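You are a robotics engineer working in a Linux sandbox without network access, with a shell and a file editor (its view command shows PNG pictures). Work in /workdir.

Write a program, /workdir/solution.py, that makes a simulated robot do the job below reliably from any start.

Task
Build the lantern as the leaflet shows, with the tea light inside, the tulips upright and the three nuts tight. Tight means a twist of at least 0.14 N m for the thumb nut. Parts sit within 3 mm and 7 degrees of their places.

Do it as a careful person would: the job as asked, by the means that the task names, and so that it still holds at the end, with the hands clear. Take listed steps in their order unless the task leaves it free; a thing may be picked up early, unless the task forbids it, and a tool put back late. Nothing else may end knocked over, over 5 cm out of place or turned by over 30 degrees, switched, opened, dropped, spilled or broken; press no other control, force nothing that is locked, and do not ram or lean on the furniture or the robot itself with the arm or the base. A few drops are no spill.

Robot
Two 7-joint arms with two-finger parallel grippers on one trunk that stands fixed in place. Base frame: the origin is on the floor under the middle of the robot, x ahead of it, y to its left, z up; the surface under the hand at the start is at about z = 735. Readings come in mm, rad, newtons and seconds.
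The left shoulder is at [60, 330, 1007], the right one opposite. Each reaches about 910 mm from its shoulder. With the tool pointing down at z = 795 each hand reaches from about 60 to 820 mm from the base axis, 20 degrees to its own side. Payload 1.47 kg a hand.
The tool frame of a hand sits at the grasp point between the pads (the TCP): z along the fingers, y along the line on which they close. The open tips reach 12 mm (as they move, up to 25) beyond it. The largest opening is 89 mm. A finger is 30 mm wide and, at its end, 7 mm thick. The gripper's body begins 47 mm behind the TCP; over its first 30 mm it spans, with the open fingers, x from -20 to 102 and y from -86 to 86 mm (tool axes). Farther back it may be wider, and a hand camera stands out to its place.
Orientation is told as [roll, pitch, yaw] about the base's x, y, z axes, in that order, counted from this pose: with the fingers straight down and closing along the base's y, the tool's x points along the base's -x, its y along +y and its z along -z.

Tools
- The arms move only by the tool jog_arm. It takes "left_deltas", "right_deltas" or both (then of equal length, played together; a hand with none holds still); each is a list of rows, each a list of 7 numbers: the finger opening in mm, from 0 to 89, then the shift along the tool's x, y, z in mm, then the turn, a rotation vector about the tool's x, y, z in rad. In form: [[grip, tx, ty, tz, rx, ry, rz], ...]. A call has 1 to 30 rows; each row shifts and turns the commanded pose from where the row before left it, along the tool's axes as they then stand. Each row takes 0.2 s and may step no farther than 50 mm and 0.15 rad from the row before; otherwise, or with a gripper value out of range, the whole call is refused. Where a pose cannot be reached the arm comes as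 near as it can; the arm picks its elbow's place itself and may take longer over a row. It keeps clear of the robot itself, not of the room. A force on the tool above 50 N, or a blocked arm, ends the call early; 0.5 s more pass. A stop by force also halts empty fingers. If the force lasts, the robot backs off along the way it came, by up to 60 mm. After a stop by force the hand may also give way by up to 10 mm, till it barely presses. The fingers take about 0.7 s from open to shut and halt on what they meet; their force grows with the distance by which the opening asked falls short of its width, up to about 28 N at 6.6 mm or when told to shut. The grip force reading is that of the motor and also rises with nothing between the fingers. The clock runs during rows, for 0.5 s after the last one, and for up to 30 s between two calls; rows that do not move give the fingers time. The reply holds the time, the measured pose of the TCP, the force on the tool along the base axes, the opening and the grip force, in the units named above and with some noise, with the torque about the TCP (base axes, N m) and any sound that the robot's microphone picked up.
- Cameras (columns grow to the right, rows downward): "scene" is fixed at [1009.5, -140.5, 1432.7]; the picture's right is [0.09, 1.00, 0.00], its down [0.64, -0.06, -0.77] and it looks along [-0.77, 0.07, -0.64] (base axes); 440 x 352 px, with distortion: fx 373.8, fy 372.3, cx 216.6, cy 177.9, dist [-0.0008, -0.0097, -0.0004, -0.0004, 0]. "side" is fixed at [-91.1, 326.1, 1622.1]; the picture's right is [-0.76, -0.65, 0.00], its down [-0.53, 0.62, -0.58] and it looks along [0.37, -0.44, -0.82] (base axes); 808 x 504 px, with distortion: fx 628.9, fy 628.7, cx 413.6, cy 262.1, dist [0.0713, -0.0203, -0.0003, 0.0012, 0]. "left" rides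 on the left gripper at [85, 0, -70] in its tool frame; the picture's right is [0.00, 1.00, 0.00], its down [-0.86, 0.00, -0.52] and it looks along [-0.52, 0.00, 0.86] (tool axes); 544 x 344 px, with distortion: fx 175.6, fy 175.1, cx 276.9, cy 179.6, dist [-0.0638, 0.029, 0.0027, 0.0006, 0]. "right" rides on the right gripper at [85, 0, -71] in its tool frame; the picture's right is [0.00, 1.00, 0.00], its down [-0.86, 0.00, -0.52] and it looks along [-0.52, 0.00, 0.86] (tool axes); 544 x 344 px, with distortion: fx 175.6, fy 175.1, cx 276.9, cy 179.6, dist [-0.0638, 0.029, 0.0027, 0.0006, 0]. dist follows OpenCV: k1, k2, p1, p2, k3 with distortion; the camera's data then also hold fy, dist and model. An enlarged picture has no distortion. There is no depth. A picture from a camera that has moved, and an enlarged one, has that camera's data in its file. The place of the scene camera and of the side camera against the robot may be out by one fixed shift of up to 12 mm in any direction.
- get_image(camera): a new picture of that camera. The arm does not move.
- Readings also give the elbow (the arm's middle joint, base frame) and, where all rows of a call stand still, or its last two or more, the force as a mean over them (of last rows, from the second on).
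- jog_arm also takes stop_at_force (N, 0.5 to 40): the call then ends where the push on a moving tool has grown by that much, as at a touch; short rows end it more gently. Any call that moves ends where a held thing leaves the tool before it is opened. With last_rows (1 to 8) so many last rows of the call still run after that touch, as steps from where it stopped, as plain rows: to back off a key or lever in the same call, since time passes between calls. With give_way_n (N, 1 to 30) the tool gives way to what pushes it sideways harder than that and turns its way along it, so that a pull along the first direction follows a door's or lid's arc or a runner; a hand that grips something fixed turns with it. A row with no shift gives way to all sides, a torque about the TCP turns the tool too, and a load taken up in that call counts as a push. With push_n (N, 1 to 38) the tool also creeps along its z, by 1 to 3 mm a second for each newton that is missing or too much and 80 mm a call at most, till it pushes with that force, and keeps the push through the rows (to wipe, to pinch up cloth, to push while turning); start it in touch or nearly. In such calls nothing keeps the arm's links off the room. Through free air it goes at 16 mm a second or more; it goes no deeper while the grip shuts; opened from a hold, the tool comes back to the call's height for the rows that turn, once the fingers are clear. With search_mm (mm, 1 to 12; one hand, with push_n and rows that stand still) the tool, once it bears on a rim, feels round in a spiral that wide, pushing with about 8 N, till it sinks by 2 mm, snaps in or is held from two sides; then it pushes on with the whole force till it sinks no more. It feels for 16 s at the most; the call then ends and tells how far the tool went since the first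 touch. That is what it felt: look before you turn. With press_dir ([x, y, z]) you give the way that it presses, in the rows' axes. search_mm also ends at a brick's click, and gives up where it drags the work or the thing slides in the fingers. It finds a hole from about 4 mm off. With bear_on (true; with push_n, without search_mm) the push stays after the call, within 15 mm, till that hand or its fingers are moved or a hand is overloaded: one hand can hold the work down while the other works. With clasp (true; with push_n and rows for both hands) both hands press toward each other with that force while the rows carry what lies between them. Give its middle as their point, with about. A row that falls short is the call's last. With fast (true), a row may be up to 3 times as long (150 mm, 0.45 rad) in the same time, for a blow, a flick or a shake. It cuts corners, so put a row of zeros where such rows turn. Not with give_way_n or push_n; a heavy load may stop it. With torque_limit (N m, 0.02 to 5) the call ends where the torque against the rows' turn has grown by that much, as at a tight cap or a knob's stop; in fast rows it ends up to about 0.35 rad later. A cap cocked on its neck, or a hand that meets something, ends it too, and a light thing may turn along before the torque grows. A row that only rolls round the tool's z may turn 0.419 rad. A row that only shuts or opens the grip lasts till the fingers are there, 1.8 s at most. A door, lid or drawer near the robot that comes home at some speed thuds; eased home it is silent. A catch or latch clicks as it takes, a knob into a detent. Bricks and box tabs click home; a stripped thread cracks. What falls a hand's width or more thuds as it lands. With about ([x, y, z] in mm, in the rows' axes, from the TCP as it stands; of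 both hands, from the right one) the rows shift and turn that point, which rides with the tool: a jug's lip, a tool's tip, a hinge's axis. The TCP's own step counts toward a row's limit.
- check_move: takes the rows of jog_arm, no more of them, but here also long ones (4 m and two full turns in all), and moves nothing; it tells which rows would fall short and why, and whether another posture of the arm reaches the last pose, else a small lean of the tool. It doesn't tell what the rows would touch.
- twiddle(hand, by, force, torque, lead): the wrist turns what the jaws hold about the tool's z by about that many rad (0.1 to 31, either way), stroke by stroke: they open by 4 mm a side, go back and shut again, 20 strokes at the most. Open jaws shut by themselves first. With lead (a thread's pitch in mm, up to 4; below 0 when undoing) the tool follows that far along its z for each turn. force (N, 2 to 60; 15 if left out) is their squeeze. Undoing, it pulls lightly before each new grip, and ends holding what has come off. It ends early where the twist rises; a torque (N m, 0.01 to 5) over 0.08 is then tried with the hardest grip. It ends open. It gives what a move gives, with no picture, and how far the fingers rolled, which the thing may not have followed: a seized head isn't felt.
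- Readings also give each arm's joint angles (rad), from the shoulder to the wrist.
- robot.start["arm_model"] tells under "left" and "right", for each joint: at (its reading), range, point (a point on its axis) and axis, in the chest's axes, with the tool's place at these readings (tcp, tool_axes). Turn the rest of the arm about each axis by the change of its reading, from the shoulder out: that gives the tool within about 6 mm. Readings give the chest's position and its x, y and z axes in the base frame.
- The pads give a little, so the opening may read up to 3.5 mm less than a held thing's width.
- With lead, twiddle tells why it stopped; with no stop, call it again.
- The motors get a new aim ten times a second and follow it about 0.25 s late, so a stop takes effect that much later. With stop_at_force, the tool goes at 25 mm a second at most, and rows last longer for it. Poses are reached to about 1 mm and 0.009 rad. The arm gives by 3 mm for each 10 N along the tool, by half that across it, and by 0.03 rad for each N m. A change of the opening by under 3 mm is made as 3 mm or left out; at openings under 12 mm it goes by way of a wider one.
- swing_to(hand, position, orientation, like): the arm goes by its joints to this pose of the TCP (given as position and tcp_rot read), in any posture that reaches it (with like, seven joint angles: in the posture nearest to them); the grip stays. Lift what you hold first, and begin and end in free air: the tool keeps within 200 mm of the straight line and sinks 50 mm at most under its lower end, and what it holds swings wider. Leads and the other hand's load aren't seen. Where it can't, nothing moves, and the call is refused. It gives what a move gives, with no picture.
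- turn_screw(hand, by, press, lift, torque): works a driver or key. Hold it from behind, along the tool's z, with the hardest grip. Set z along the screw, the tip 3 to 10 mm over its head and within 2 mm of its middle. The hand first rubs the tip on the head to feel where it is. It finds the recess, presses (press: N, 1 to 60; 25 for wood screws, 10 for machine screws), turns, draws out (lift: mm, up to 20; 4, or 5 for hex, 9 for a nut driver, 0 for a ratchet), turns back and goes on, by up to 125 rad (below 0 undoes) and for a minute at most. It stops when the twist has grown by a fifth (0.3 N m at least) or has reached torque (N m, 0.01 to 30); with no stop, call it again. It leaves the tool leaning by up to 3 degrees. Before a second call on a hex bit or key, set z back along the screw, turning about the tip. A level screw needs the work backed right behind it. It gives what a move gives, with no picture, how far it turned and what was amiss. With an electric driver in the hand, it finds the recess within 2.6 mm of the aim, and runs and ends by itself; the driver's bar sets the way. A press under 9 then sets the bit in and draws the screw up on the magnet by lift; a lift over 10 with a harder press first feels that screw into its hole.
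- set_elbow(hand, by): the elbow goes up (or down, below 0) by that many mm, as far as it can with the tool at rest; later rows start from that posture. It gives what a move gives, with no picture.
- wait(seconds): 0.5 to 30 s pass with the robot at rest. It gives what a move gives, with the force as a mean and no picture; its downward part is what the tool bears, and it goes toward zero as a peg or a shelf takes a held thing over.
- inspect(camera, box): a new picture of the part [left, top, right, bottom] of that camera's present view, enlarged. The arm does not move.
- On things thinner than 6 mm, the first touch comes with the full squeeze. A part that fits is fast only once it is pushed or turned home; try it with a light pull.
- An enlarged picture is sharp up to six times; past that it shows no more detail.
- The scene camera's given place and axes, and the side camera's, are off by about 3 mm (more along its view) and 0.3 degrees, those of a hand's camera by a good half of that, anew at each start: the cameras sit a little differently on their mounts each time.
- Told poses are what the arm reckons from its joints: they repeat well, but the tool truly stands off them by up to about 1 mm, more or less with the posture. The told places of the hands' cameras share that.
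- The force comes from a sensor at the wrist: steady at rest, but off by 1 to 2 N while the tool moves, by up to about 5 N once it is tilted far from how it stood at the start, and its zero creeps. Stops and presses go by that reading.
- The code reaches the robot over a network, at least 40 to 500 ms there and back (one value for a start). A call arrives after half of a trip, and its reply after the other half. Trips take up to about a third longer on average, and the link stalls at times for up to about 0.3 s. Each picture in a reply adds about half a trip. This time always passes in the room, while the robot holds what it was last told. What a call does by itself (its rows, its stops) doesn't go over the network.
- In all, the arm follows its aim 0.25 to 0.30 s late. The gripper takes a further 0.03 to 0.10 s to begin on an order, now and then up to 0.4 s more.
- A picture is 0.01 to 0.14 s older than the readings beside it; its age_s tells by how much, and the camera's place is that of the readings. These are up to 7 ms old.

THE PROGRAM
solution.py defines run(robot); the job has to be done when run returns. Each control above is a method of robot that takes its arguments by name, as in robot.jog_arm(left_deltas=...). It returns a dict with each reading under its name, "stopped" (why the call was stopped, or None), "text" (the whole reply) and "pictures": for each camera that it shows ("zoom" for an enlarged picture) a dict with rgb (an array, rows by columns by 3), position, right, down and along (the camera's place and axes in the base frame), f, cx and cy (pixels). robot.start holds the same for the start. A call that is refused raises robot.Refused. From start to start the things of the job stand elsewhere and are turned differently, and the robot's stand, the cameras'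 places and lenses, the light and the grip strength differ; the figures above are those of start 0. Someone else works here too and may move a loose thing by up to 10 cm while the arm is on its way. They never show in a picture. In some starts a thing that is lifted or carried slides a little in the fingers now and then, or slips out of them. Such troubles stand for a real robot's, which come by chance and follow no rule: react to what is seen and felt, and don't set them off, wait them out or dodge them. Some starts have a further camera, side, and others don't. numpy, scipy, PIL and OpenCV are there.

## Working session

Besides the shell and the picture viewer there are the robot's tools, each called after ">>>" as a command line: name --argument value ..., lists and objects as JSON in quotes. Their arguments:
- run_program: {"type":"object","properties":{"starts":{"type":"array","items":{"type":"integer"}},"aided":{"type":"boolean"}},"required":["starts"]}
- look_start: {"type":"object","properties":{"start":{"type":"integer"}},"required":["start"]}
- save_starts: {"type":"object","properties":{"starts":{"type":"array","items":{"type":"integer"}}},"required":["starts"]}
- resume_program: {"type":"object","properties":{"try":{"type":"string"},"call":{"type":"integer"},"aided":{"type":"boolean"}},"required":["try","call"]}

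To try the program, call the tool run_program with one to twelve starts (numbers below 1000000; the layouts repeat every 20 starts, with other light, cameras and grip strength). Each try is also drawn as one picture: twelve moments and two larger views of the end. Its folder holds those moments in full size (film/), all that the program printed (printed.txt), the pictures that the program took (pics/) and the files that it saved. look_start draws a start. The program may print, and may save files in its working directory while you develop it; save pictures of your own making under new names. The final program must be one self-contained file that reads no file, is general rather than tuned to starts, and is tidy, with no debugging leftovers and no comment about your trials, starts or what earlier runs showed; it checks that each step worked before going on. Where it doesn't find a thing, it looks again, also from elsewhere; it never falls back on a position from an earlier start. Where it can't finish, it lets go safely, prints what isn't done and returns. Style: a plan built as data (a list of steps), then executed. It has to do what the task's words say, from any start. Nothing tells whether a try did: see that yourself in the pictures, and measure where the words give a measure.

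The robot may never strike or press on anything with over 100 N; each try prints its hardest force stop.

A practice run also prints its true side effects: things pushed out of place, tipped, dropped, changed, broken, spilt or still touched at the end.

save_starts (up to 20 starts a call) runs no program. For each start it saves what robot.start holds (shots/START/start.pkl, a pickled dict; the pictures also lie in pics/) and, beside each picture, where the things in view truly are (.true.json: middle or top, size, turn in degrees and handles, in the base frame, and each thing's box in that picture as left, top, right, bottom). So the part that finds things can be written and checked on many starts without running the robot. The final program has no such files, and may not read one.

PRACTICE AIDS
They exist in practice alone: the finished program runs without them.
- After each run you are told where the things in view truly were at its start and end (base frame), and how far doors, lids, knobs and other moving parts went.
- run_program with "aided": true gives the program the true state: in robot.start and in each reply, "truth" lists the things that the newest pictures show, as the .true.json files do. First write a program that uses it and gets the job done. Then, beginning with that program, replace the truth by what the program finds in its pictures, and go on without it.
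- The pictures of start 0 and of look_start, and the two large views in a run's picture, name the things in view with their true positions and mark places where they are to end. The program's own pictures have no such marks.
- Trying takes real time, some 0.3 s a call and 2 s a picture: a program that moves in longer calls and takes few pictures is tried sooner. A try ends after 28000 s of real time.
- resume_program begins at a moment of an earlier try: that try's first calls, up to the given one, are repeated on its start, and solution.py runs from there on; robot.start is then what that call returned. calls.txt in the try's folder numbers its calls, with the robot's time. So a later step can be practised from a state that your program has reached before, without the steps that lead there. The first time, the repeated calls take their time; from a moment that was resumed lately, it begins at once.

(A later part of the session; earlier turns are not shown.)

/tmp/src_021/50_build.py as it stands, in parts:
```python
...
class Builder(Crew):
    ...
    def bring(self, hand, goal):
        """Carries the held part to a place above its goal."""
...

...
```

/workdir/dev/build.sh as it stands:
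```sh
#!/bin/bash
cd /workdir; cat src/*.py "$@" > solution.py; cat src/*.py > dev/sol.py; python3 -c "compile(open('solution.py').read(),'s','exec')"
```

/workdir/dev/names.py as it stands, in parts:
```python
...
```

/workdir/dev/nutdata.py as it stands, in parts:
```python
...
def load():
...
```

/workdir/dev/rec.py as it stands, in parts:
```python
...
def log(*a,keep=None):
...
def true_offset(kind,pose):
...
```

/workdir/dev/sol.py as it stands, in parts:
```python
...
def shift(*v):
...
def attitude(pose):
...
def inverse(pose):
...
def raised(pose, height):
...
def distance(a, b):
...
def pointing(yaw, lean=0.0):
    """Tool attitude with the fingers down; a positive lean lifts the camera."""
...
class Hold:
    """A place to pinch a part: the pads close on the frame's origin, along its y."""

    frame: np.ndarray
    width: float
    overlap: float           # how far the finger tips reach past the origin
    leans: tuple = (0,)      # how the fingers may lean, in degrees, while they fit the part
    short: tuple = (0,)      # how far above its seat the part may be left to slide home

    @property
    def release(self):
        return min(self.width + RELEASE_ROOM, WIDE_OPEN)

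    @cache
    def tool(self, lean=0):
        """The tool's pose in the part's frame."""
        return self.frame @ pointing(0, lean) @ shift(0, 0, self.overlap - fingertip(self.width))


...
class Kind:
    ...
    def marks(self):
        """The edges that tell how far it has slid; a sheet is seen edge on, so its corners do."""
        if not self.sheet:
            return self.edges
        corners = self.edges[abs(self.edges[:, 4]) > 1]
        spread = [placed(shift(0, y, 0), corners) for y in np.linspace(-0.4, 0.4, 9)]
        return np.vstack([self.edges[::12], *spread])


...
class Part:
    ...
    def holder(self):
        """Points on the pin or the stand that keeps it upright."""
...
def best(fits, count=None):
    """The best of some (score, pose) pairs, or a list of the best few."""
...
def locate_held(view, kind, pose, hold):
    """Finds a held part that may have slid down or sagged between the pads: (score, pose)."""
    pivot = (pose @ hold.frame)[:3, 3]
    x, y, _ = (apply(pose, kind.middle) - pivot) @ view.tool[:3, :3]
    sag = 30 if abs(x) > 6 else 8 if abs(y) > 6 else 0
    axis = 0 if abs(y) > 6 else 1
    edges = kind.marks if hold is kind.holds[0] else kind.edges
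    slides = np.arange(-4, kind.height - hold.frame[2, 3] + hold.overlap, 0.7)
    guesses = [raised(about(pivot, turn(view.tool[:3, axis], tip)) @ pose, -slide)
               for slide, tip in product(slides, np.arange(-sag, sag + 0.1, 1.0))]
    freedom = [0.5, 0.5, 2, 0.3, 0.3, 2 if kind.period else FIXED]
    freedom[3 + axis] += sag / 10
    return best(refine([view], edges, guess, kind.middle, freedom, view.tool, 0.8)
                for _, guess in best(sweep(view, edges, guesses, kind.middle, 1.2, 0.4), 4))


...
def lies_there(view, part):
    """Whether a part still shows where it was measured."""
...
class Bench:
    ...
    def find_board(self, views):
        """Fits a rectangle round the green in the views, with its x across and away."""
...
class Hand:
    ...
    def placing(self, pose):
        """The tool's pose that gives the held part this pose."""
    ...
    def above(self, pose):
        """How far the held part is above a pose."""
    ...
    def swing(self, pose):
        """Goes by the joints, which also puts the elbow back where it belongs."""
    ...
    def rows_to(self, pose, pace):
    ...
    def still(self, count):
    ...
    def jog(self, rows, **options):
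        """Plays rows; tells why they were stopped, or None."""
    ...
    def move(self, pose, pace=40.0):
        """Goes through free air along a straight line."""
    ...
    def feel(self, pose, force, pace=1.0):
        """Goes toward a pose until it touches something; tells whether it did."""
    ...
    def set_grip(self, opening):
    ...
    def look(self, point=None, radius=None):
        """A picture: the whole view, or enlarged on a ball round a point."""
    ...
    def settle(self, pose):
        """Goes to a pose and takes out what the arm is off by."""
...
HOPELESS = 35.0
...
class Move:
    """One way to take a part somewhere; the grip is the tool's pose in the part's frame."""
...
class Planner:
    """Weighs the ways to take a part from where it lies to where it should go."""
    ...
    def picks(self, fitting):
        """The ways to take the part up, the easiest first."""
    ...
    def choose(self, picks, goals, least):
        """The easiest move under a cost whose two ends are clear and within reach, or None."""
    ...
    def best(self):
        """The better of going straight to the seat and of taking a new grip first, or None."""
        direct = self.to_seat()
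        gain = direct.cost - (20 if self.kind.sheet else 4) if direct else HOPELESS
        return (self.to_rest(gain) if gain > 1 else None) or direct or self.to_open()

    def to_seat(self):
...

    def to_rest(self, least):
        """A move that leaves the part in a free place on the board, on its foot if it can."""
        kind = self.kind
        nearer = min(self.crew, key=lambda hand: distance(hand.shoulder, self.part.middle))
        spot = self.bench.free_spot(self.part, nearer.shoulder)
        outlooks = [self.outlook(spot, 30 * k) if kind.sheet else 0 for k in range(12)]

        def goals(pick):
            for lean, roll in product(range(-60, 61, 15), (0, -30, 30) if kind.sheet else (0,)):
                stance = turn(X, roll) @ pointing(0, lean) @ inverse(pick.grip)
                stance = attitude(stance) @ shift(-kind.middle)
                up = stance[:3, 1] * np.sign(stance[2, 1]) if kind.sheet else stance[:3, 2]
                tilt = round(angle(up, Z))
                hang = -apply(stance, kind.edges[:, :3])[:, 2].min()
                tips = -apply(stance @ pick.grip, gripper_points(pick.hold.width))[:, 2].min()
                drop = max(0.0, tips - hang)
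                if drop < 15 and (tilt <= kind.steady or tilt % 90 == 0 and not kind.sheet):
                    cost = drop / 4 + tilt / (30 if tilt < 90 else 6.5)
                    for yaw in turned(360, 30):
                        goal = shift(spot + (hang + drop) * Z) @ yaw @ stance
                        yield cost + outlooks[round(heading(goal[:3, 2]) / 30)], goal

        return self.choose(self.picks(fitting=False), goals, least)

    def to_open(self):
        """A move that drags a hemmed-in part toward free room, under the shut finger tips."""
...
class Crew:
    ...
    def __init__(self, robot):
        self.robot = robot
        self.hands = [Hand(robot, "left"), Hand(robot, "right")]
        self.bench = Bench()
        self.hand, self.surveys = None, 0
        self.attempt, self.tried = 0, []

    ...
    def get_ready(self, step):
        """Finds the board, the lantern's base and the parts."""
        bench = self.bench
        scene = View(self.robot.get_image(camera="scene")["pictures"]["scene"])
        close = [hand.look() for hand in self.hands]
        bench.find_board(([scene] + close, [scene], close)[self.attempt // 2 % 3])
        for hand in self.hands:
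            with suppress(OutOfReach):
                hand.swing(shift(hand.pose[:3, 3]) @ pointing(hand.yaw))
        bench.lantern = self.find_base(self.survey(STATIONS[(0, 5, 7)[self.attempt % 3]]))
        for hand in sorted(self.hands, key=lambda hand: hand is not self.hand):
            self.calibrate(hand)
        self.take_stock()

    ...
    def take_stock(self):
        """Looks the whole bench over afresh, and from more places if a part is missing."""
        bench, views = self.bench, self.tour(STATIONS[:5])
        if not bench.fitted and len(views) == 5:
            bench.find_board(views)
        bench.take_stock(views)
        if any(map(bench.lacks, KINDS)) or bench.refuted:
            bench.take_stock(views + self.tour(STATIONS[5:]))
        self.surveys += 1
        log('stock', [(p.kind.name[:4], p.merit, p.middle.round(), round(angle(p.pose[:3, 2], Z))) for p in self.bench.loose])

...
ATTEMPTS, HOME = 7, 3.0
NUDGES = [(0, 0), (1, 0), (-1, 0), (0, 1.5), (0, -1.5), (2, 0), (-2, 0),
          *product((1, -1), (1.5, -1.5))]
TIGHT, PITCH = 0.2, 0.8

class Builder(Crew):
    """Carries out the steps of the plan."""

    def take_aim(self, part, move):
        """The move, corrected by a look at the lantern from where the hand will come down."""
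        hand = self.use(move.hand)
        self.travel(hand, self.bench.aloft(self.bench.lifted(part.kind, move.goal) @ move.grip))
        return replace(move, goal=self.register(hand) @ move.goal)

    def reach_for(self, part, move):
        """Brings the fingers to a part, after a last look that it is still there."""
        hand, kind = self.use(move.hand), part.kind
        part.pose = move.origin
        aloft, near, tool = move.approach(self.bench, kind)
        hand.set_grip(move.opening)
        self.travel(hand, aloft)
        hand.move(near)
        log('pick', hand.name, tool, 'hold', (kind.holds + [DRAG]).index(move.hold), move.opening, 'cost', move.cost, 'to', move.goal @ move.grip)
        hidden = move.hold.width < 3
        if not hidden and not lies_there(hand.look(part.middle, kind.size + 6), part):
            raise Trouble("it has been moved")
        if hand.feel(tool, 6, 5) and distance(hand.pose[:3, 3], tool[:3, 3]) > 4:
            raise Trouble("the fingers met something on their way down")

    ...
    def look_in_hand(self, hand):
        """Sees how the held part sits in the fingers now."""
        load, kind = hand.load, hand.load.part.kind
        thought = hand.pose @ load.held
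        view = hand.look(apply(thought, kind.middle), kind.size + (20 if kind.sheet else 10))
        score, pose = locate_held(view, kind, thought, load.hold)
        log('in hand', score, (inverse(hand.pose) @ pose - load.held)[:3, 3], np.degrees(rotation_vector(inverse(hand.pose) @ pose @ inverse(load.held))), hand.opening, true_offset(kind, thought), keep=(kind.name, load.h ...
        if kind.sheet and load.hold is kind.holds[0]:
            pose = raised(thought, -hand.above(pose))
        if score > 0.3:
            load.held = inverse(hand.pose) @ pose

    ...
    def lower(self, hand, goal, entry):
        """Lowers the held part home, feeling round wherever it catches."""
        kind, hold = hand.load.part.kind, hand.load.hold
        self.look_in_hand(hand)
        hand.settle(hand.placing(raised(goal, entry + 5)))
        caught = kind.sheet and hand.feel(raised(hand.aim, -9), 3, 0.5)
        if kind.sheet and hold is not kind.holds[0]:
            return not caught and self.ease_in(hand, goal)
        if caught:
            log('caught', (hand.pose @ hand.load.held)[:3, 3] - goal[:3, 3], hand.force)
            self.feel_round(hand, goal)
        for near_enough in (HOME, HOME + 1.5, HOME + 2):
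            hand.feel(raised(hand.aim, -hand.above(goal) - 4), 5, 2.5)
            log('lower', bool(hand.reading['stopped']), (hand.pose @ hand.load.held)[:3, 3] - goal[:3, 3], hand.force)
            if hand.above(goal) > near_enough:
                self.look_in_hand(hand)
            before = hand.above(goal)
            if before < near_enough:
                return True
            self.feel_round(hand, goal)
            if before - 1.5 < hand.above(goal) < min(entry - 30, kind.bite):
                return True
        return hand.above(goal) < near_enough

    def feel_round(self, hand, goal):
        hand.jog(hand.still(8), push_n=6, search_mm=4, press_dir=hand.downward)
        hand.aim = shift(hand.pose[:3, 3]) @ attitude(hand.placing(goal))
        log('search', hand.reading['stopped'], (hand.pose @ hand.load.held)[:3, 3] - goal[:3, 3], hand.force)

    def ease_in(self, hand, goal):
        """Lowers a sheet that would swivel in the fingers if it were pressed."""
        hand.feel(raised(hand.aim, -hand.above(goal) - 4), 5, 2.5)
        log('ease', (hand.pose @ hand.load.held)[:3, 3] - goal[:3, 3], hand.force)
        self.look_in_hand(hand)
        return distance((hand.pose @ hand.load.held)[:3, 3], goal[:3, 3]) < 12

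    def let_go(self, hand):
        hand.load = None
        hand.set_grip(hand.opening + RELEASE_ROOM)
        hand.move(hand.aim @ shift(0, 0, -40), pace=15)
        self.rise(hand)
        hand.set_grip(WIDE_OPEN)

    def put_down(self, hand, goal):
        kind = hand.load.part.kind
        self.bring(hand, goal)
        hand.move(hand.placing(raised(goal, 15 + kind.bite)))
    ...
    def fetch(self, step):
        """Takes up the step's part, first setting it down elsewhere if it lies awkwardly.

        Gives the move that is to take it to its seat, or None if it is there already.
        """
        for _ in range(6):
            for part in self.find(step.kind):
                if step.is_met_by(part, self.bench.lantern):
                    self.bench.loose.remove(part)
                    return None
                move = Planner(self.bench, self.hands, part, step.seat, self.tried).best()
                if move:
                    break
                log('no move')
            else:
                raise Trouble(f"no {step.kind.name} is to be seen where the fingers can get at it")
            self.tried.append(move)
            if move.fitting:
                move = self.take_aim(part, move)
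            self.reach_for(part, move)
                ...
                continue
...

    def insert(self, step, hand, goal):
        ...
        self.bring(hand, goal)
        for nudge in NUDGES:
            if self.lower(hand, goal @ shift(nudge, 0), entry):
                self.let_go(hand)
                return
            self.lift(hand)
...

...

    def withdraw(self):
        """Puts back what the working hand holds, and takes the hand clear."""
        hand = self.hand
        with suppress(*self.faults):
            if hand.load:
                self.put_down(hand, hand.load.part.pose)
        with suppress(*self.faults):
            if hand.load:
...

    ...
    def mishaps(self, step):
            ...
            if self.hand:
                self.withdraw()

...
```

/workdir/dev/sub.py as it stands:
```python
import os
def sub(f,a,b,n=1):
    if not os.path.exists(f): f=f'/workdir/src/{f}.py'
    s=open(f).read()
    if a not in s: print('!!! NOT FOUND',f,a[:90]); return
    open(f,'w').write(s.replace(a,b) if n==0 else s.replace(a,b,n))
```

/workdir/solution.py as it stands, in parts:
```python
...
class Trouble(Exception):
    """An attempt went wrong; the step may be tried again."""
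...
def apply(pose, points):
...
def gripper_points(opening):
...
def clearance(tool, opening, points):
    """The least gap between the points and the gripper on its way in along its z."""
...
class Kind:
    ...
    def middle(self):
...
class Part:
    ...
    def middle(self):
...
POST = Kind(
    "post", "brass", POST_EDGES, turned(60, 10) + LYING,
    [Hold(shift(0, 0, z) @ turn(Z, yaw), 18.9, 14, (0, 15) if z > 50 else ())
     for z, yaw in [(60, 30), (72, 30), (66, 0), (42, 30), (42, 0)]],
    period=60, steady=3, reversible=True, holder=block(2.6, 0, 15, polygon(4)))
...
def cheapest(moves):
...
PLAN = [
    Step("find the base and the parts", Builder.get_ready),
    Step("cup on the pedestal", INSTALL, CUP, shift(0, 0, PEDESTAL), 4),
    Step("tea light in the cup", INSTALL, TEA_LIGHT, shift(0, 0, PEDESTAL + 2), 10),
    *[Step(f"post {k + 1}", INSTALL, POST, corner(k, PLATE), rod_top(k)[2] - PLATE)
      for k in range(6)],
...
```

```bash
cd /workdir
cat > /tmp/e1.py <<'E'
from sub import sub
# edge-on holds
sub('10_parts','''    @cache
    def tool(self, lean=0):''','''    @property
    def edge_on(self):
        """Whether the hand's camera sees no more of the part than a thin edge."""
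        return self.width < 3

    @cache
    def tool(self, lean=0):''')
sub('20_vision','''    sag = 30 if abs(x) > 6 else 8 if abs(y) > 6 else 0
    axis = 0 if abs(y) > 6 else 1
    edges = kind.marks if hold is kind.holds[0] else kind.edges
''','''    sag = 0 if hold.edge_on else 30 if abs(x) > 6 else 8 if abs(y) > 6 else 0
    axis = 0 if abs(y) > 6 else 1
    edges = kind.marks if hold.edge_on else kind.edges
''')
sub('10_parts','''        """The edges that tell how far it has slid; a sheet is seen edge on, so its corners do."""
        if not self.sheet:
            return self.edges
''','''        """The edges that tell how far a sheet seen edge on has slid: mostly its corners."""
''')
sub('50_build','''        hidden = move.hold.width < 3
        if not hidden and not lies_there(hand.look(part.middle, kind.size + 6), part):''','''        if not move.hold.edge_on and not lies_there(hand.look(part.middle, kind.size + 6), part):''')
sub('50_build','''        if kind.sheet and load.hold is kind.holds[0]:
            pose = raised(thought, -hand.above(pose))
        if score > 0.3:
''','''        if load.hold.edge_on:
            pose = raised(thought, -hand.above(pose))
        if score > (0.55 if load.hold.edge_on else 0.3):
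''')
sub('50_build','''        kind, hold = hand.load.part.kind, hand.load.hold
        self.look_in_hand(hand)
        hand.settle(hand.placing(raised(goal, entry + 5)))
        caught = kind.sheet and hand.feel(raised(hand.aim, -9), 3, 0.5)
        if kind.sheet and hold is not kind.holds[0]:
            return not caught and self.ease_in(hand, goal)
        if caught:
            log('caught', (hand.pose @ hand.load.held)[:3, 3] - goal[:3, 3], hand.force)
            self.feel_round(hand, goal)
        for near''','''        for near''')
sub('50_build','''            self.feel_round(hand, goal)
            if before - 1.5 < hand.above(goal) < min(entry - 30, kind.bite):
                return True
        return hand.above(goal) < near_enough

    def feel_round(self, hand, goal):
        hand.jog(hand.still(8), push_n=6, search_mm=4, press_dir=hand.downward)
        hand.aim = shift(hand.pose[:3, 3]) @ attitude(hand.placing(goal))
        log('search', hand.reading['stopped'], (hand.pose @ hand.load.held)[:3, 3] - goal[:3, 3], hand.force)

    def ease_in(self, hand, goal):
        """Lowers a sheet that would swivel in the fingers if it were pressed."""
        hand.feel(raised(hand.aim, -hand.above(goal) - 4), 5, 2.5)
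        log('ease', (hand.pose @ hand.load.held)[:3, 3] - goal[:3, 3], hand.force)
        self.look_in_hand(hand)
        return distance((hand.pose @ hand.load.held)[:3, 3], goal[:3, 3]) < 12
''','''            hand.jog(hand.still(8), push_n=6, search_mm=4, press_dir=hand.downward)
            hand.aim = shift(hand.pose[:3, 3]) @ attitude(hand.placing(goal))
            log('search', hand.reading['stopped'], (hand.pose @ hand.load.held)[:3, 3] - goal[:3, 3], hand.force)
            if before - 1.5 < hand.above(goal) < min(entry - 30, hand.load.part.kind.bite):
                return True
        return hand.above(goal) < near_enough

    def slot_in(self, hand, goal, entry):
        """Lowers a sheet, which would swivel if pressed; tells whether it is well in its slots."""
        if hand.feel(raised(hand.aim, -10), 3, 0.5) and hand.above(goal) > entry - 2:
            log('caught', (hand.pose @ hand.load.held)[:3, 3] - goal[:3, 3], hand.force, true_offset(hand.load.part.kind, hand.pose @ hand.load.held))
            return False
        for _ in range(2):
            if hand.above(goal) > HOME:
                hand.feel(raised(hand.aim, -hand.above(goal) - 4), 5, 2.5)
                log('slot', (hand.pose @ hand.load.held)[:3, 3] - goal[:3, 3], hand.force, true_offset(hand.load.part.kind, hand.pose @ hand.load.held))
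        if not hand.load.hold.edge_on:
            self.look_in_hand(hand)
        x, y, z = (hand.pose @ hand.load.held - goal)[:3, 3]
        return np.hypot(x, y) < 8 and z < entry - 15
''')
sub('50_build','''        for nudge in NUDGES:
            if self.lower(hand, goal @ shift(nudge, 0), entry):
                self.let_go(hand)
''','''        sink = self.slot_in if step.kind.sheet else self.lower
        for nudge in NUDGES:
            self.look_in_hand(hand)
            hand.settle(hand.placing(raised(goal @ shift(nudge, 0), entry + 5)))
            if sink(hand, goal, entry):
                self.let_go(hand)
''')
# board
sub('45_crew','''        close = [hand.look() for hand in self.hands]
        bench.find_board(([scene] + close, [scene], close)[self.attempt // 2 % 3])
''','''        self.overviews = [hand.look() for hand in self.hands]
        bench.find_board(([scene] + self.overviews, [scene], self.overviews)[self.attempt // 2 % 3])
''')
sub('45_crew','''            bench.find_board(views)
''','''            bench.find_board(views + self.overviews)
''')
sub('45_crew','''        self.hand, self.surveys = None, 0
''','''        self.hand, self.surveys, self.overviews = None, 0, []
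''')
E
dev/py /tmp/e1.py; grep -n "Load(\|\.load\.hold\|load\.hold\|load\.part" src/*.py | cut -c1-170
```

```text
!!! NOT FOUND /workdir/src/10_parts.py     @cache
    def tool(self, lean=0):
!!! NOT FOUND /workdir/src/10_parts.py         """The edges that tell how far it has slid; a sheet is seen edge on, so its corner
src/50_build.py:54:        hand.load = Load(part, move.hold, miss @ inverse(move.grip), hand.opening)
src/50_build.py:62:        load, kind = hand.load, hand.load.part.kind
src/50_build.py:65:        score, pose = locate_held(view, kind, thought, load.hold)
src/50_build.py:66:        log('in hand', score, (inverse(hand.pose) @ pose - load.held)[:3, 3], np.degrees(rotation_vector(inverse(hand.pose) @ pose @ inverse(load.held)
src/50_build.py:67:        if load.hold.edge_on:
src/50_build.py:69:        if score > (0.55 if load.hold.edge_on else 0.3):
src/50_build.py:73:        hand.move(hand.placing(self.bench.lifted(hand.load.part.kind, hand.aim @ hand.load.held)))
src/50_build.py:78:        self.travel(hand, hand.placing(self.bench.lifted(hand.load.part.kind, goal)))
src/50_build.py:93:            if before - 1.5 < hand.above(goal) < min(entry - 30, hand.load.part.kind.bite):
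src/50_build.py:100:            log('caught', (hand.pose @ hand.load.held)[:3, 3] - goal[:3, 3], hand.force, true_offset(hand.load.part.kind, hand.pose @ hand.load.held))
src/50_build.py:105:                log('slot', (hand.pose @ hand.load.held)[:3, 3] - goal[:3, 3], hand.force, true_offset(hand.load.part.kind, hand.pose @ hand.load.held
src/50_build.py:106:        if not hand.load.hold.edge_on:
src/50_build.py:119:        kind = hand.load.part.kind
src/50_build.py:217:                self.put_down(hand, hand.load.part.pose)
```

```bash
cd /workdir && cat > /tmp/e2.py <<'E'
from sub import sub
sub('15_kinds','''    @cache
    def tool(self, lean=0):''','''    @property
    def edge_on(self):
        """Whether the hand's camera sees no more of the part than a thin edge."""
        return self.width < 3

    @cache
    def tool(self, lean=0):''')
sub('15_kinds','''        """The edges that tell how far it has slid; a sheet is seen edge on, so its corners do."""
        if not self.sheet:
            return self.edges
''','''        """The edges that tell how far a sheet seen edge on has slid: mostly its corners."""
''')
sub('50_build','''NUDGES = [(0, 0), (1, 0), (-1, 0), (0, 1.5), (0, -1.5), (2, 0), (-2, 0),
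          *product((1, -1), (1.5, -1.5))]
''','''NUDGES = sorted(product((0, 1.2, -1.2), repeat=2), key=np.linalg.norm) + [(2.5, 0), (-2.5, 0)]
''')
sub('40_moves','''        return (self.to_rest(gain) if gain > 1 else None) or direct or self.to_open()
''','''        indirect = self.to_rest(self.picks(fitting=False), gain) if gain > 1 else None
        return indirect or direct or self.to_open()
''')
sub('40_moves','def to_rest(self, least):','def to_rest(self, picks, least):')
sub('40_moves','''        return self.choose(self.picks(fitting=False), goals, least)
''','''        return self.choose(picks, goals, least)

    def resting_place(self, hand):
        """Where a hand may leave the part: where it lay, unless that was in a snug holder."""
        load = hand.load
        pick = Move(0, hand, load.hold, load.width, inverse(load.held), self.part.pose, False)
        move = self.to_rest([pick], HOPELESS) if len(self.part.holder) else None
        return move.goal if move else self.part.pose
''')
sub('50_build','''    def withdraw(self):
        """Puts back what the working hand holds, and takes the hand clear."""
        hand = self.hand
        with suppress(*self.faults):
            if hand.load:
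                self.put_down(hand, hand.load.part.pose)
''','''    def withdraw(self, step):
        """Puts down what the working hand holds, and takes the hand clear."""
        hand = self.hand
        with suppress(*self.faults):
            if hand.load:
                self.put_down(hand, self.planner(hand.load.part, step).resting_place(hand))
''')
sub('50_build','self.withdraw()','self.withdraw(step)')
sub('50_build','move = Planner(self.bench, self.hands, part, step.seat, self.tried).best()','move = self.planner(part, step).best()')
sub('50_build','''    def take_aim(self, part, move):''','''    def planner(self, part, step):
        return Planner(self.bench, self.hands, part, step.seat, self.tried)

    def take_aim(self, part, move):''')
E
dev/py /tmp/e2.py
cat > /tmp/t5.py <<'E'


def _run(robot):
    B = Builder(robot); h = B.hands[0]; B.hand = h
    h.swing(shift(h.pose[:3, 3]) @ pointing(h.yaw))
    h.set_grip(0)
    h.swing(shift(420, 90, 930) @ pointing(180))
    for opts in (dict(push_n=5, press_dir=[0, 0, 1], stop_at_force=9), None):
        h.move(shift(420, 90, 790) @ pointing(180))
        h.feel(raised(h.aim, -25), 3)
        print('touch', h.pose[:3, 3], h.force)
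        for d in (-20, -45):
            try:
                if opts:
                    h.jog(h.still(3) + h.rows_to(shift(d, 0, 0) @ h.aim, 3), **opts)
                else:
                    if d == -20: h.move(raised(h.aim, -1.5)); print('pressed', h.pose[:3, 3], h.force)
                    h.feel(shift(d, 0, 0) @ h.aim, 9, 3)
                print(opts, d, h.pose[:3, 3], h.force, h.reading['stopped'])
            except robot.Refused as e:
                print('refused', e); h.aim = h.pose
    try:
        h.jog(h.still(3) + h.rows_to(shift(30, 0, 0) @ h.aim, 3), push_n=5, press_dir=[0, 0, 1], stop_at_force=2)
        print('low', h.pose[:3, 3], h.force, h.reading['stopped'])
    except robot.Refused as e:
        print('refused', e); h.aim = h.pose
    h.move(shift(420, 90, 930) @ pointing(180))
E
python3 - <<'E'
import json
for t in json.load(open('/workdir/shots/0/pics/000_scene.true.json'))[:40] if isinstance(json.load(open('/workdir/shots/0/pics/000_scene.true.json')),list) else []:
    print(t.get('name'),t.get('centre'))
E
ls shots/0/pics
```

```text
000_left.json
000_left.png
000_left.true.json
000_right.json
000_right.png
000_right.true.json
000_scene.json
000_scene.png
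000_scene.true.json
000_side.json
000_side.png
000_side.true.json
```

```bash
cd /workdir && diff -rq src dev/keep/src_021; python3 - <<'E'
import json
d=json.load(open('/workdir/shots/0/pics/000_scene.true.json'))
d=d if isinstance(d,list) else [v for v in d.values() if isinstance(v,list)][0]
for t in d: print(t.get('name'),t.get('centre'))
E
```

```text
Files src/15_kinds.py and dev/keep/src_021/15_kinds.py differ
Files src/20_vision.py and dev/keep/src_021/20_vision.py differ
Files src/40_moves.py and dev/keep/src_021/40_moves.py differ
Files src/45_crew.py and dev/keep/src_021/45_crew.py differ
Files src/50_build.py and dev/keep/src_021/50_build.py differ
candle cup [221.0, -188.0, 752.0]
tea light [303.0, -31.0, 757.0]
corner post [280.0, 78.0, 789.0]
corner post [300.0, 128.0, 789.0]
corner post [365.0, 78.0, 789.0]
corner post [385.0, 128.0, 789.0]
corner post [450.0, 78.0, 789.0]
corner post [470.0, 128.0, 789.0]
blue tulip panel [286.0, 198.0, 786.0]
yellow tulip panel [306.0, 278.0, 786.0]
blue tulip panel [391.0, 278.0, 786.0]
yellow tulip panel [371.0, 198.0, 786.0]
blue tulip panel [456.0, 198.0, 786.0]
yellow tulip panel [476.0, 278.0, 786.0]
top ring [459.0, -259.0, 751.0]
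lantern roof [450.0, -404.0, 772.0]
```

```bash
cd /workdir && cat > dev/t5.py <<'E'


def _run(robot):
    B = Builder(robot); h = B.hands[1]; B.hand = h
    h.swing(shift(h.pose[:3, 3]) @ pointing(h.yaw))
    h.set_grip(0)
    h.swing(shift(320, -135, 930) @ pointing(310))
    for opts in (dict(push_n=5, press_dir=[0, 0, 1], stop_at_force=9), None):
        h.move(shift(320, -135, 790) @ pointing(310))
        h.feel(raised(h.aim, -25), 3)
        print('touch', h.pose[:3, 3], h.force)
        for d in (25, 30):
            goal = shift(0.77 * d, 0.64 * d, 0)
            try:
                if opts:
                    h.jog(h.still(3) + h.rows_to(goal @ h.aim, 3), **opts)
                else:
                    if d == 25: h.move(raised(h.aim, -1.5)); print('pressed', h.pose[:3, 3], h.force)
                    h.feel(goal @ h.aim, 9, 3)
                print(bool(opts), d, h.pose[:3, 3], h.force, h.reading['stopped'])
            except robot.Refused as e:
                print('refused', e); h.aim = h.pose
    h.move(shift(320, -135, 930) @ pointing(310))
E
dev/build.sh dev/rec.py dev/t5.py
```

```text
(no output)
```

>>> run_program --starts '[0]'

```text
start 0: the program ran to its end; ended at 27 s after 15 calls; force stops 0; side effects: none; picture: runs/024_start0/film.png
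truly, at the start (base frame, mm): candle cup middle [221.0, -188.0, 752.0], turned -177.0 degrees; tea light middle [303.0, -31.0, 757.0], turned -139.0 degrees; corner post middle [280.0, 78.0, 789.0], turned -90.0 degrees; corner post middle [300.0, 128.0, 789.0], turned -90.0 degrees; corner post middle [365.0, 78.0, 789.0], turned -90.0 degrees; corner post middle [385.0, 128.0, 789.0], turned -90.0 degrees; corner post middle [450.0, 78.0, 789.0], turned -90.0 degrees; corner post middle [470.0, 128.0, 789.0], turned -90.0 degrees; blue tulip panel middle [286.0, 198.0, 786.0], turned -90.0 degrees; yellow tulip panel middle [306.0, 278.0, 786.0], turned -90.0 degrees; blue tulip panel middle [391.0, 278.0, 786.0], turned -90.0 degrees; yellow tulip panel middle [371.0, 198.0, 786.0], turned -90.0 degrees; blue tulip panel middle [456.0, 198.0, 786.0], turned -90.0 degrees; yellow tulip panel middle [476.0, 278.0, 786.0], turned -90.0 degrees; top ring middle [459.0, -259.0, 751.0], turned -5.0 degrees; lantern roof middle [450.0, -404.0, 772.0], turned -103.0 degrees
truly, at the end (base frame, mm): candle cup middle [214.0, -188.0, 749.0], turned -177.0 degrees; tea light middle [303.0, -31.0, 757.0], turned -139.0 degrees; corner post middle [280.0, 78.0, 789.0], turned -90.0 degrees; corner post middle [300.0, 128.0, 789.0], turned -90.0 degrees; corner post middle [365.0, 78.0, 789.0], turned -90.0 degrees; corner post middle [385.0, 128.0, 789.0], turned -90.0 degrees; corner post middle [450.0, 78.0, 789.0], turned -90.0 degrees; corner post middle [470.0, 128.0, 789.0], turned -90.0 degrees; blue tulip panel middle [286.0, 198.0, 786.0], turned -90.0 degrees; yellow tulip panel middle [306.0, 278.0, 786.0], turned -90.0 degrees; blue tulip panel middle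 [391.0, 278.0, 786.0], turned -90.0 degrees; yellow tulip panel middle [371.0, 198.0, 786.0], turned -90.0 degrees; blue tulip panel middle [456.0, 198.0, 786.0], turned -90.0 degrees; yellow tulip panel middle [476.0, 278.0, 786.0], turned -90.0 degrees; top ring middle [459.0, -259.0, 751.0], turned -5.0 degrees; lantern roof middle [450.0, -404.0, 772.0], turned -103.0 degrees
touch [ 320.6 -135.   771.3] [ 0.4 -0.3  0.3]
True 25 [ 321.4 -134.6  771.5] [-0.1  0.1  0.6] stopped in row 6 (right hand): the force on the tool changed by as much as was asked; the commanded pose now lies on the row's line, as far along as the tool got
True 30 [ 321.  -134.4  771.4] [-0.1 -0.2  0.3] stopped in row 3 (right hand): the force on the tool changed by as much as was asked; the commanded pose now lies on the row's line, as far along as the tool got
touch [ 320.3 -135.   771.3] [0.1 0.2 0.1]
pressed [ 320.3 -135.   771.3] [-0.9 -1.   3.9]
False 25 [ 320.7 -134.5  771.2] [-1.4 -0.6  4.7] stopped in row 3 (right hand): the force on the tool changed by as much as was asked; the commanded pose now lies on the row's line, as far along as the tool got
False 30 [ 322.6 -132.3  771.4] [1.  0.8 3.5] stopped in row 3 (right hand): the force on the tool changed by as much as was asked; the commanded pose now lies on the row's line, as far along as the tool got
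```

```bash
cd /workdir && cat > /tmp/e3.py <<'E'
from sub import sub
sub('50_build','hand.jog(hand.still(3) + rows, push_n=5, press_dir=hand.downward)','hand.jog(hand.still(3) + rows, push_n=3, press_dir=hand.downward, stop_at_force=12)')
sub('50_build',"log('dragged', hand.pose, hand.force)","log('dragged', hand.pose, hand.force, bool(hand.reading['stopped']))")
sub('40_moves','''        part, bench = self.part, self.bench
        obstacles = bench.obstacles(part, part.middle)
        picks, goals = [], []
''','''        def goals(pick):
            tool = part.pose @ pick.grip
            tool = raised(tool, part.middle[2] - apply(tool, gripper_points(0))[:, 2].min())
            return [(cost, shift(step) @ part.pose) for cost, step in steps
                    if all(clearance(shift(share * step) @ tool, 0, obstacles) > 2
                           for share in (0.25, 0.5, 0.75, 1))]

        part, bench = self.part, self.bench
        obstacles = bench.obstacles(part, part.middle)
        picks, steps = [], []
''')
sub('40_moves','''            goals.append((cost, shift(step) @ part.pose))
        return self.choose(cheapest(picks), lambda pick: goals, HOPELESS)''','''            steps.append((cost, step))
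        return self.choose(cheapest(picks), goals, HOPELESS)''')
E
dev/py /tmp/e3.py
cat > dev/x2.py <<'E'


# ---- dev experiment: recovery paths of the panels
PLAN[:] = [s for s in PLAN if s.kind in (None, POST) or s.kind.sheet]
_ins, _best, _picks, _once = Builder.insert, Planner.best, Planner.picks, set()
def _first(key):
    if key in _once: return False
    _once.add(key); log('INJECT', key); return True
def _insert(self, step, hand, goal):
    if step.title == 'post 2' and _first(step.title):
        self.bring(hand, goal); raise Trouble('injected')
    off = {'blue panel 1': (7, 0), 'blue panel 2': (0, 2.2), 'yellow panel 1': (-2, -1.8), 'yellow panel 3': (0, 5), 'blue panel 3': (2, 0)}.get(step.title)
    if off and _first(step.title): goal = goal @ shift(off, 0)
    return _ins(self, step, hand, goal)
def _b(self):
    if self.kind.sheet and abs(self.part.pose[2, 2]) < 0.3 and _first('drag' + self.kind.name): return self.to_open()
    return _best(self)
def _p(self, fitting):
    picks = _picks(self, fitting)
    if _step.title == 'yellow panel 2' and not self.tried and fitting: picks = [p for p in picks if p.hold is self.kind.holds[1]]
    return picks
Builder.insert, Planner.best, Planner.picks = _insert, _b, _p
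ATTEMPTS = 4
E
dev/build.sh dev/rec.py dev/x2.py; python3 dev/names.py solution.py; sed -n '/def slot_in/,/def let_go/p;/def insert/,/def install/p' src/50_build.py | cut -c1-130
```

```text
undefined _R in log
undefined _R in true_offset
undefined _R in scene_zoom
undefined _R in _carry
undefined _step in _p
unused ['SLOT', 'THREAD', 'TIGHTEN', 'corner', 'scene_zoom', 'side']
unused methods []
    def slot_in(self, hand, goal, entry):
        """Lowers a sheet, which would swivel if pressed; tells whether it is well in its slots."""
        if hand.feel(raised(hand.aim, -10), 3, 0.5) and hand.above(goal) > entry - 2:
            log('caught', (hand.pose @ hand.load.held)[:3, 3] - goal[:3, 3], hand.force, true_offset(hand.load.part.kind, hand.pos
            return False
        for _ in range(2):
            if hand.above(goal) > HOME:
                hand.feel(raised(hand.aim, -hand.above(goal) - 4), 5, 2.5)
                log('slot', (hand.pose @ hand.load.held)[:3, 3] - goal[:3, 3], hand.force, true_offset(hand.load.part.kind, hand.p
        if not hand.load.hold.edge_on:
            self.look_in_hand(hand)
        x, y, z = (hand.pose @ hand.load.held - goal)[:3, 3]
        return np.hypot(x, y) < 8 and z < entry - 15

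    def let_go(self, hand):
    def insert(self, step, hand, goal):
        entry = (hand.lantern @ step.seat)[2, 3] + step.entry - goal[2, 3]
        self.bring(hand, goal)
        sink = self.slot_in if step.kind.sheet else self.lower
        for nudge in NUDGES:
            self.look_in_hand(hand)
            hand.settle(hand.placing(raised(goal @ shift(nudge, 0), entry + 5)))
            if sink(hand, goal, entry):
                self.let_go(hand)
                return
            self.lift(hand)
        raise Trouble("it does not go down into its place")

    def install(self, step):
```

>>> run_program --starts '[44,56]' --aided true

```text
start 44: the program ran to its end; ended at 2386 s after 1324 calls; force stops 0; side effects: none; picture: runs/025_start44/film.png
truly, at the start (base frame, mm): candle cup middle [430.0, -102.0, 753.0], turned -90.0 degrees; tea light middle [401.0, 83.0, 757.0], turned -94.0 degrees; corner post middle [430.0, 178.0, 789.0], turned -90.0 degrees; corner post middle [450.0, 228.0, 789.0], turned -90.0 degrees; corner post middle [515.0, 178.0, 789.0], turned -90.0 degrees; corner post middle [535.0, 228.0, 789.0], turned -90.0 degrees; corner post middle [600.0, 178.0, 789.0], turned -90.0 degrees; corner post middle [620.0, 228.0, 789.0], turned -90.0 degrees; blue tulip panel middle [436.0, 298.0, 786.0], turned -90.0 degrees; yellow tulip panel middle [456.0, 378.0, 786.0], turned -90.0 degrees; blue tulip panel middle [541.0, 378.0, 786.0], turned -90.0 degrees; yellow tulip panel middle [521.0, 298.0, 786.0], turned -90.0 degrees; blue tulip panel middle [606.0, 298.0, 786.0], turned -90.0 degrees; yellow tulip panel middle [626.0, 378.0, 786.0], turned -90.0 degrees; top ring middle [604.0, -130.0,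 751.0], turned 172.0 degrees; lantern roof middle [600.0, -343.0, 772.0], turned -38.0 degrees
truly, at the end (base frame, mm): candle cup middle [430.0, -103.0, 753.0], turned -90.0 degrees; tea light middle [401.0, 81.0, 757.0], turned -94.0 degrees; corner post middle [624.0, 16.0, 805.0], turned -93.0 degrees; corner post middle [624.0, 78.0, 805.0], turned -90.0 degrees; corner post middle [516.0, 78.0, 805.0], turned -31.0 degrees; corner post middle [517.0, 15.0, 805.0], turned -150.0 degrees; corner post middle [570.0, 109.0, 805.0], turned -26.0 degrees; corner post middle [570.0, -15.0, 805.0], turned -148.0 degrees; blue tulip panel middle [517.0, 47.0, 806.0], turned -90.0 degrees; yellow tulip panel middle [468.0, 172.0, 748.0], turned -48.0 degrees; blue tulip panel middle [597.0, 0.0, 806.0], turned 30.0 degrees; yellow tulip panel middle [543.0, 92.0, 806.0], turned -150.0 degrees; blue tulip panel middle [597.0, 94.0, 806.0], turned 150.0 degrees; yellow tulip panel middle [543.0, 0.0, 806.0], turned -30.0 degrees; top ring middle [604.0, -131.0, 751.0], turned 172.0 degrees; lantern roof middle [601.0, -344.0, 772.0], turned -38.0 degrees
post 2: injected
post 2: it is not in its place
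blue panel 1: it does not go down into its place
blue panel 1: it is not in its place
blue panel 2: it is not in its place
blue panel 2: it slipped out of the fingers
yellow panel 3: it does not go down into its place
yellow panel 3: it is not in its place
yellow panel 3: it slipped out of the fingers
yellow panel 3: it slipped out of the fingers
yellow panel 3: it slipped out of the fingers
Not done: yellow panel 3

start 56: the program ran to its end; ended at 1647 s after 1093 calls; force stops 0; side effects: none; picture: runs/025_start56/film.png
truly, at the start (base frame, mm): candle cup middle [380.0, -152.0, 753.0], turned -90.0 degrees; tea light middle [345.0, -30.0, 757.0], turned 87.0 degrees; corner post middle [380.0, 128.0, 789.0], turned -90.0 degrees; corner post middle [400.0, 178.0, 789.0], turned -90.0 degrees; corner post middle [465.0, 128.0, 789.0], turned -90.0 degrees; corner post middle [485.0, 178.0, 789.0], turned -90.0 degrees; corner post middle [550.0, 128.0, 789.0], turned -90.0 degrees; corner post middle [570.0, 178.0, 789.0], turned -90.0 degrees; blue tulip panel middle [386.0, 248.0, 786.0], turned -90.0 degrees; yellow tulip panel middle [406.0, 328.0, 786.0], turned -90.0 degrees; blue tulip panel middle [491.0, 328.0, 786.0], turned -90.0 degrees; yellow tulip panel middle [471.0, 248.0, 786.0], turned -90.0 degrees; blue tulip panel middle [556.0, 248.0, 786.0], turned -90.0 degrees; yellow tulip panel middle [576.0, 328.0, 786.0], turned -90.0 degrees; top ring middle [530.0, -197.0, 751.0], turned -90.0 degrees; lantern roof middle [522.0, -428.0, 767.0], turned -39.0 degrees
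truly, at the end (base frame, mm): candle cup middle [380.0, -152.0, 753.0], turned -90.0 degrees; tea light middle [345.0, -30.0, 757.0], turned 87.0 degrees; corner post middle [574.0, -33.0, 805.0], turned -92.0 degrees; corner post middle [574.0, 30.0, 805.0], turned -149.0 degrees; corner post middle [466.0, 29.0, 805.0], turned -31.0 degrees; corner post middle [467.0, -33.0, 805.0], turned -150.0 degrees; corner post middle [520.0, 60.0, 805.0], turned -86.0 degrees; corner post middle [521.0, -64.0, 805.0], turned -149.0 degrees; blue tulip panel middle [547.0, 46.0, 806.0], turned -30.0 degrees; yellow tulip panel middle [574.0, -1.0, 806.0], turned 89.0 degrees; blue tulip panel middle [466.0, -2.0, 806.0], turned 91.0 degrees; yellow tulip panel middle [493.0, 44.0, 806.0], turned -150.0 degrees; blue tulip panel middle [547.0, -48.0, 806.0], turned -149.0 degrees; yellow tulip panel middle [493.0, -49.0, 806.0], turned -30.0 degrees; top ring middle [530.0, -197.0, 751.0], turned -90.0 degrees; lantern roof middle [522.0, -429.0, 767.0], turned -39.0 degrees
post 2: injected
post 2: it is not in its place
blue panel 1: it does not go down into its place
blue panel 1: it is not in its place
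yellow panel 3: it does not go down into its place
yellow panel 3: it is not in its place
```

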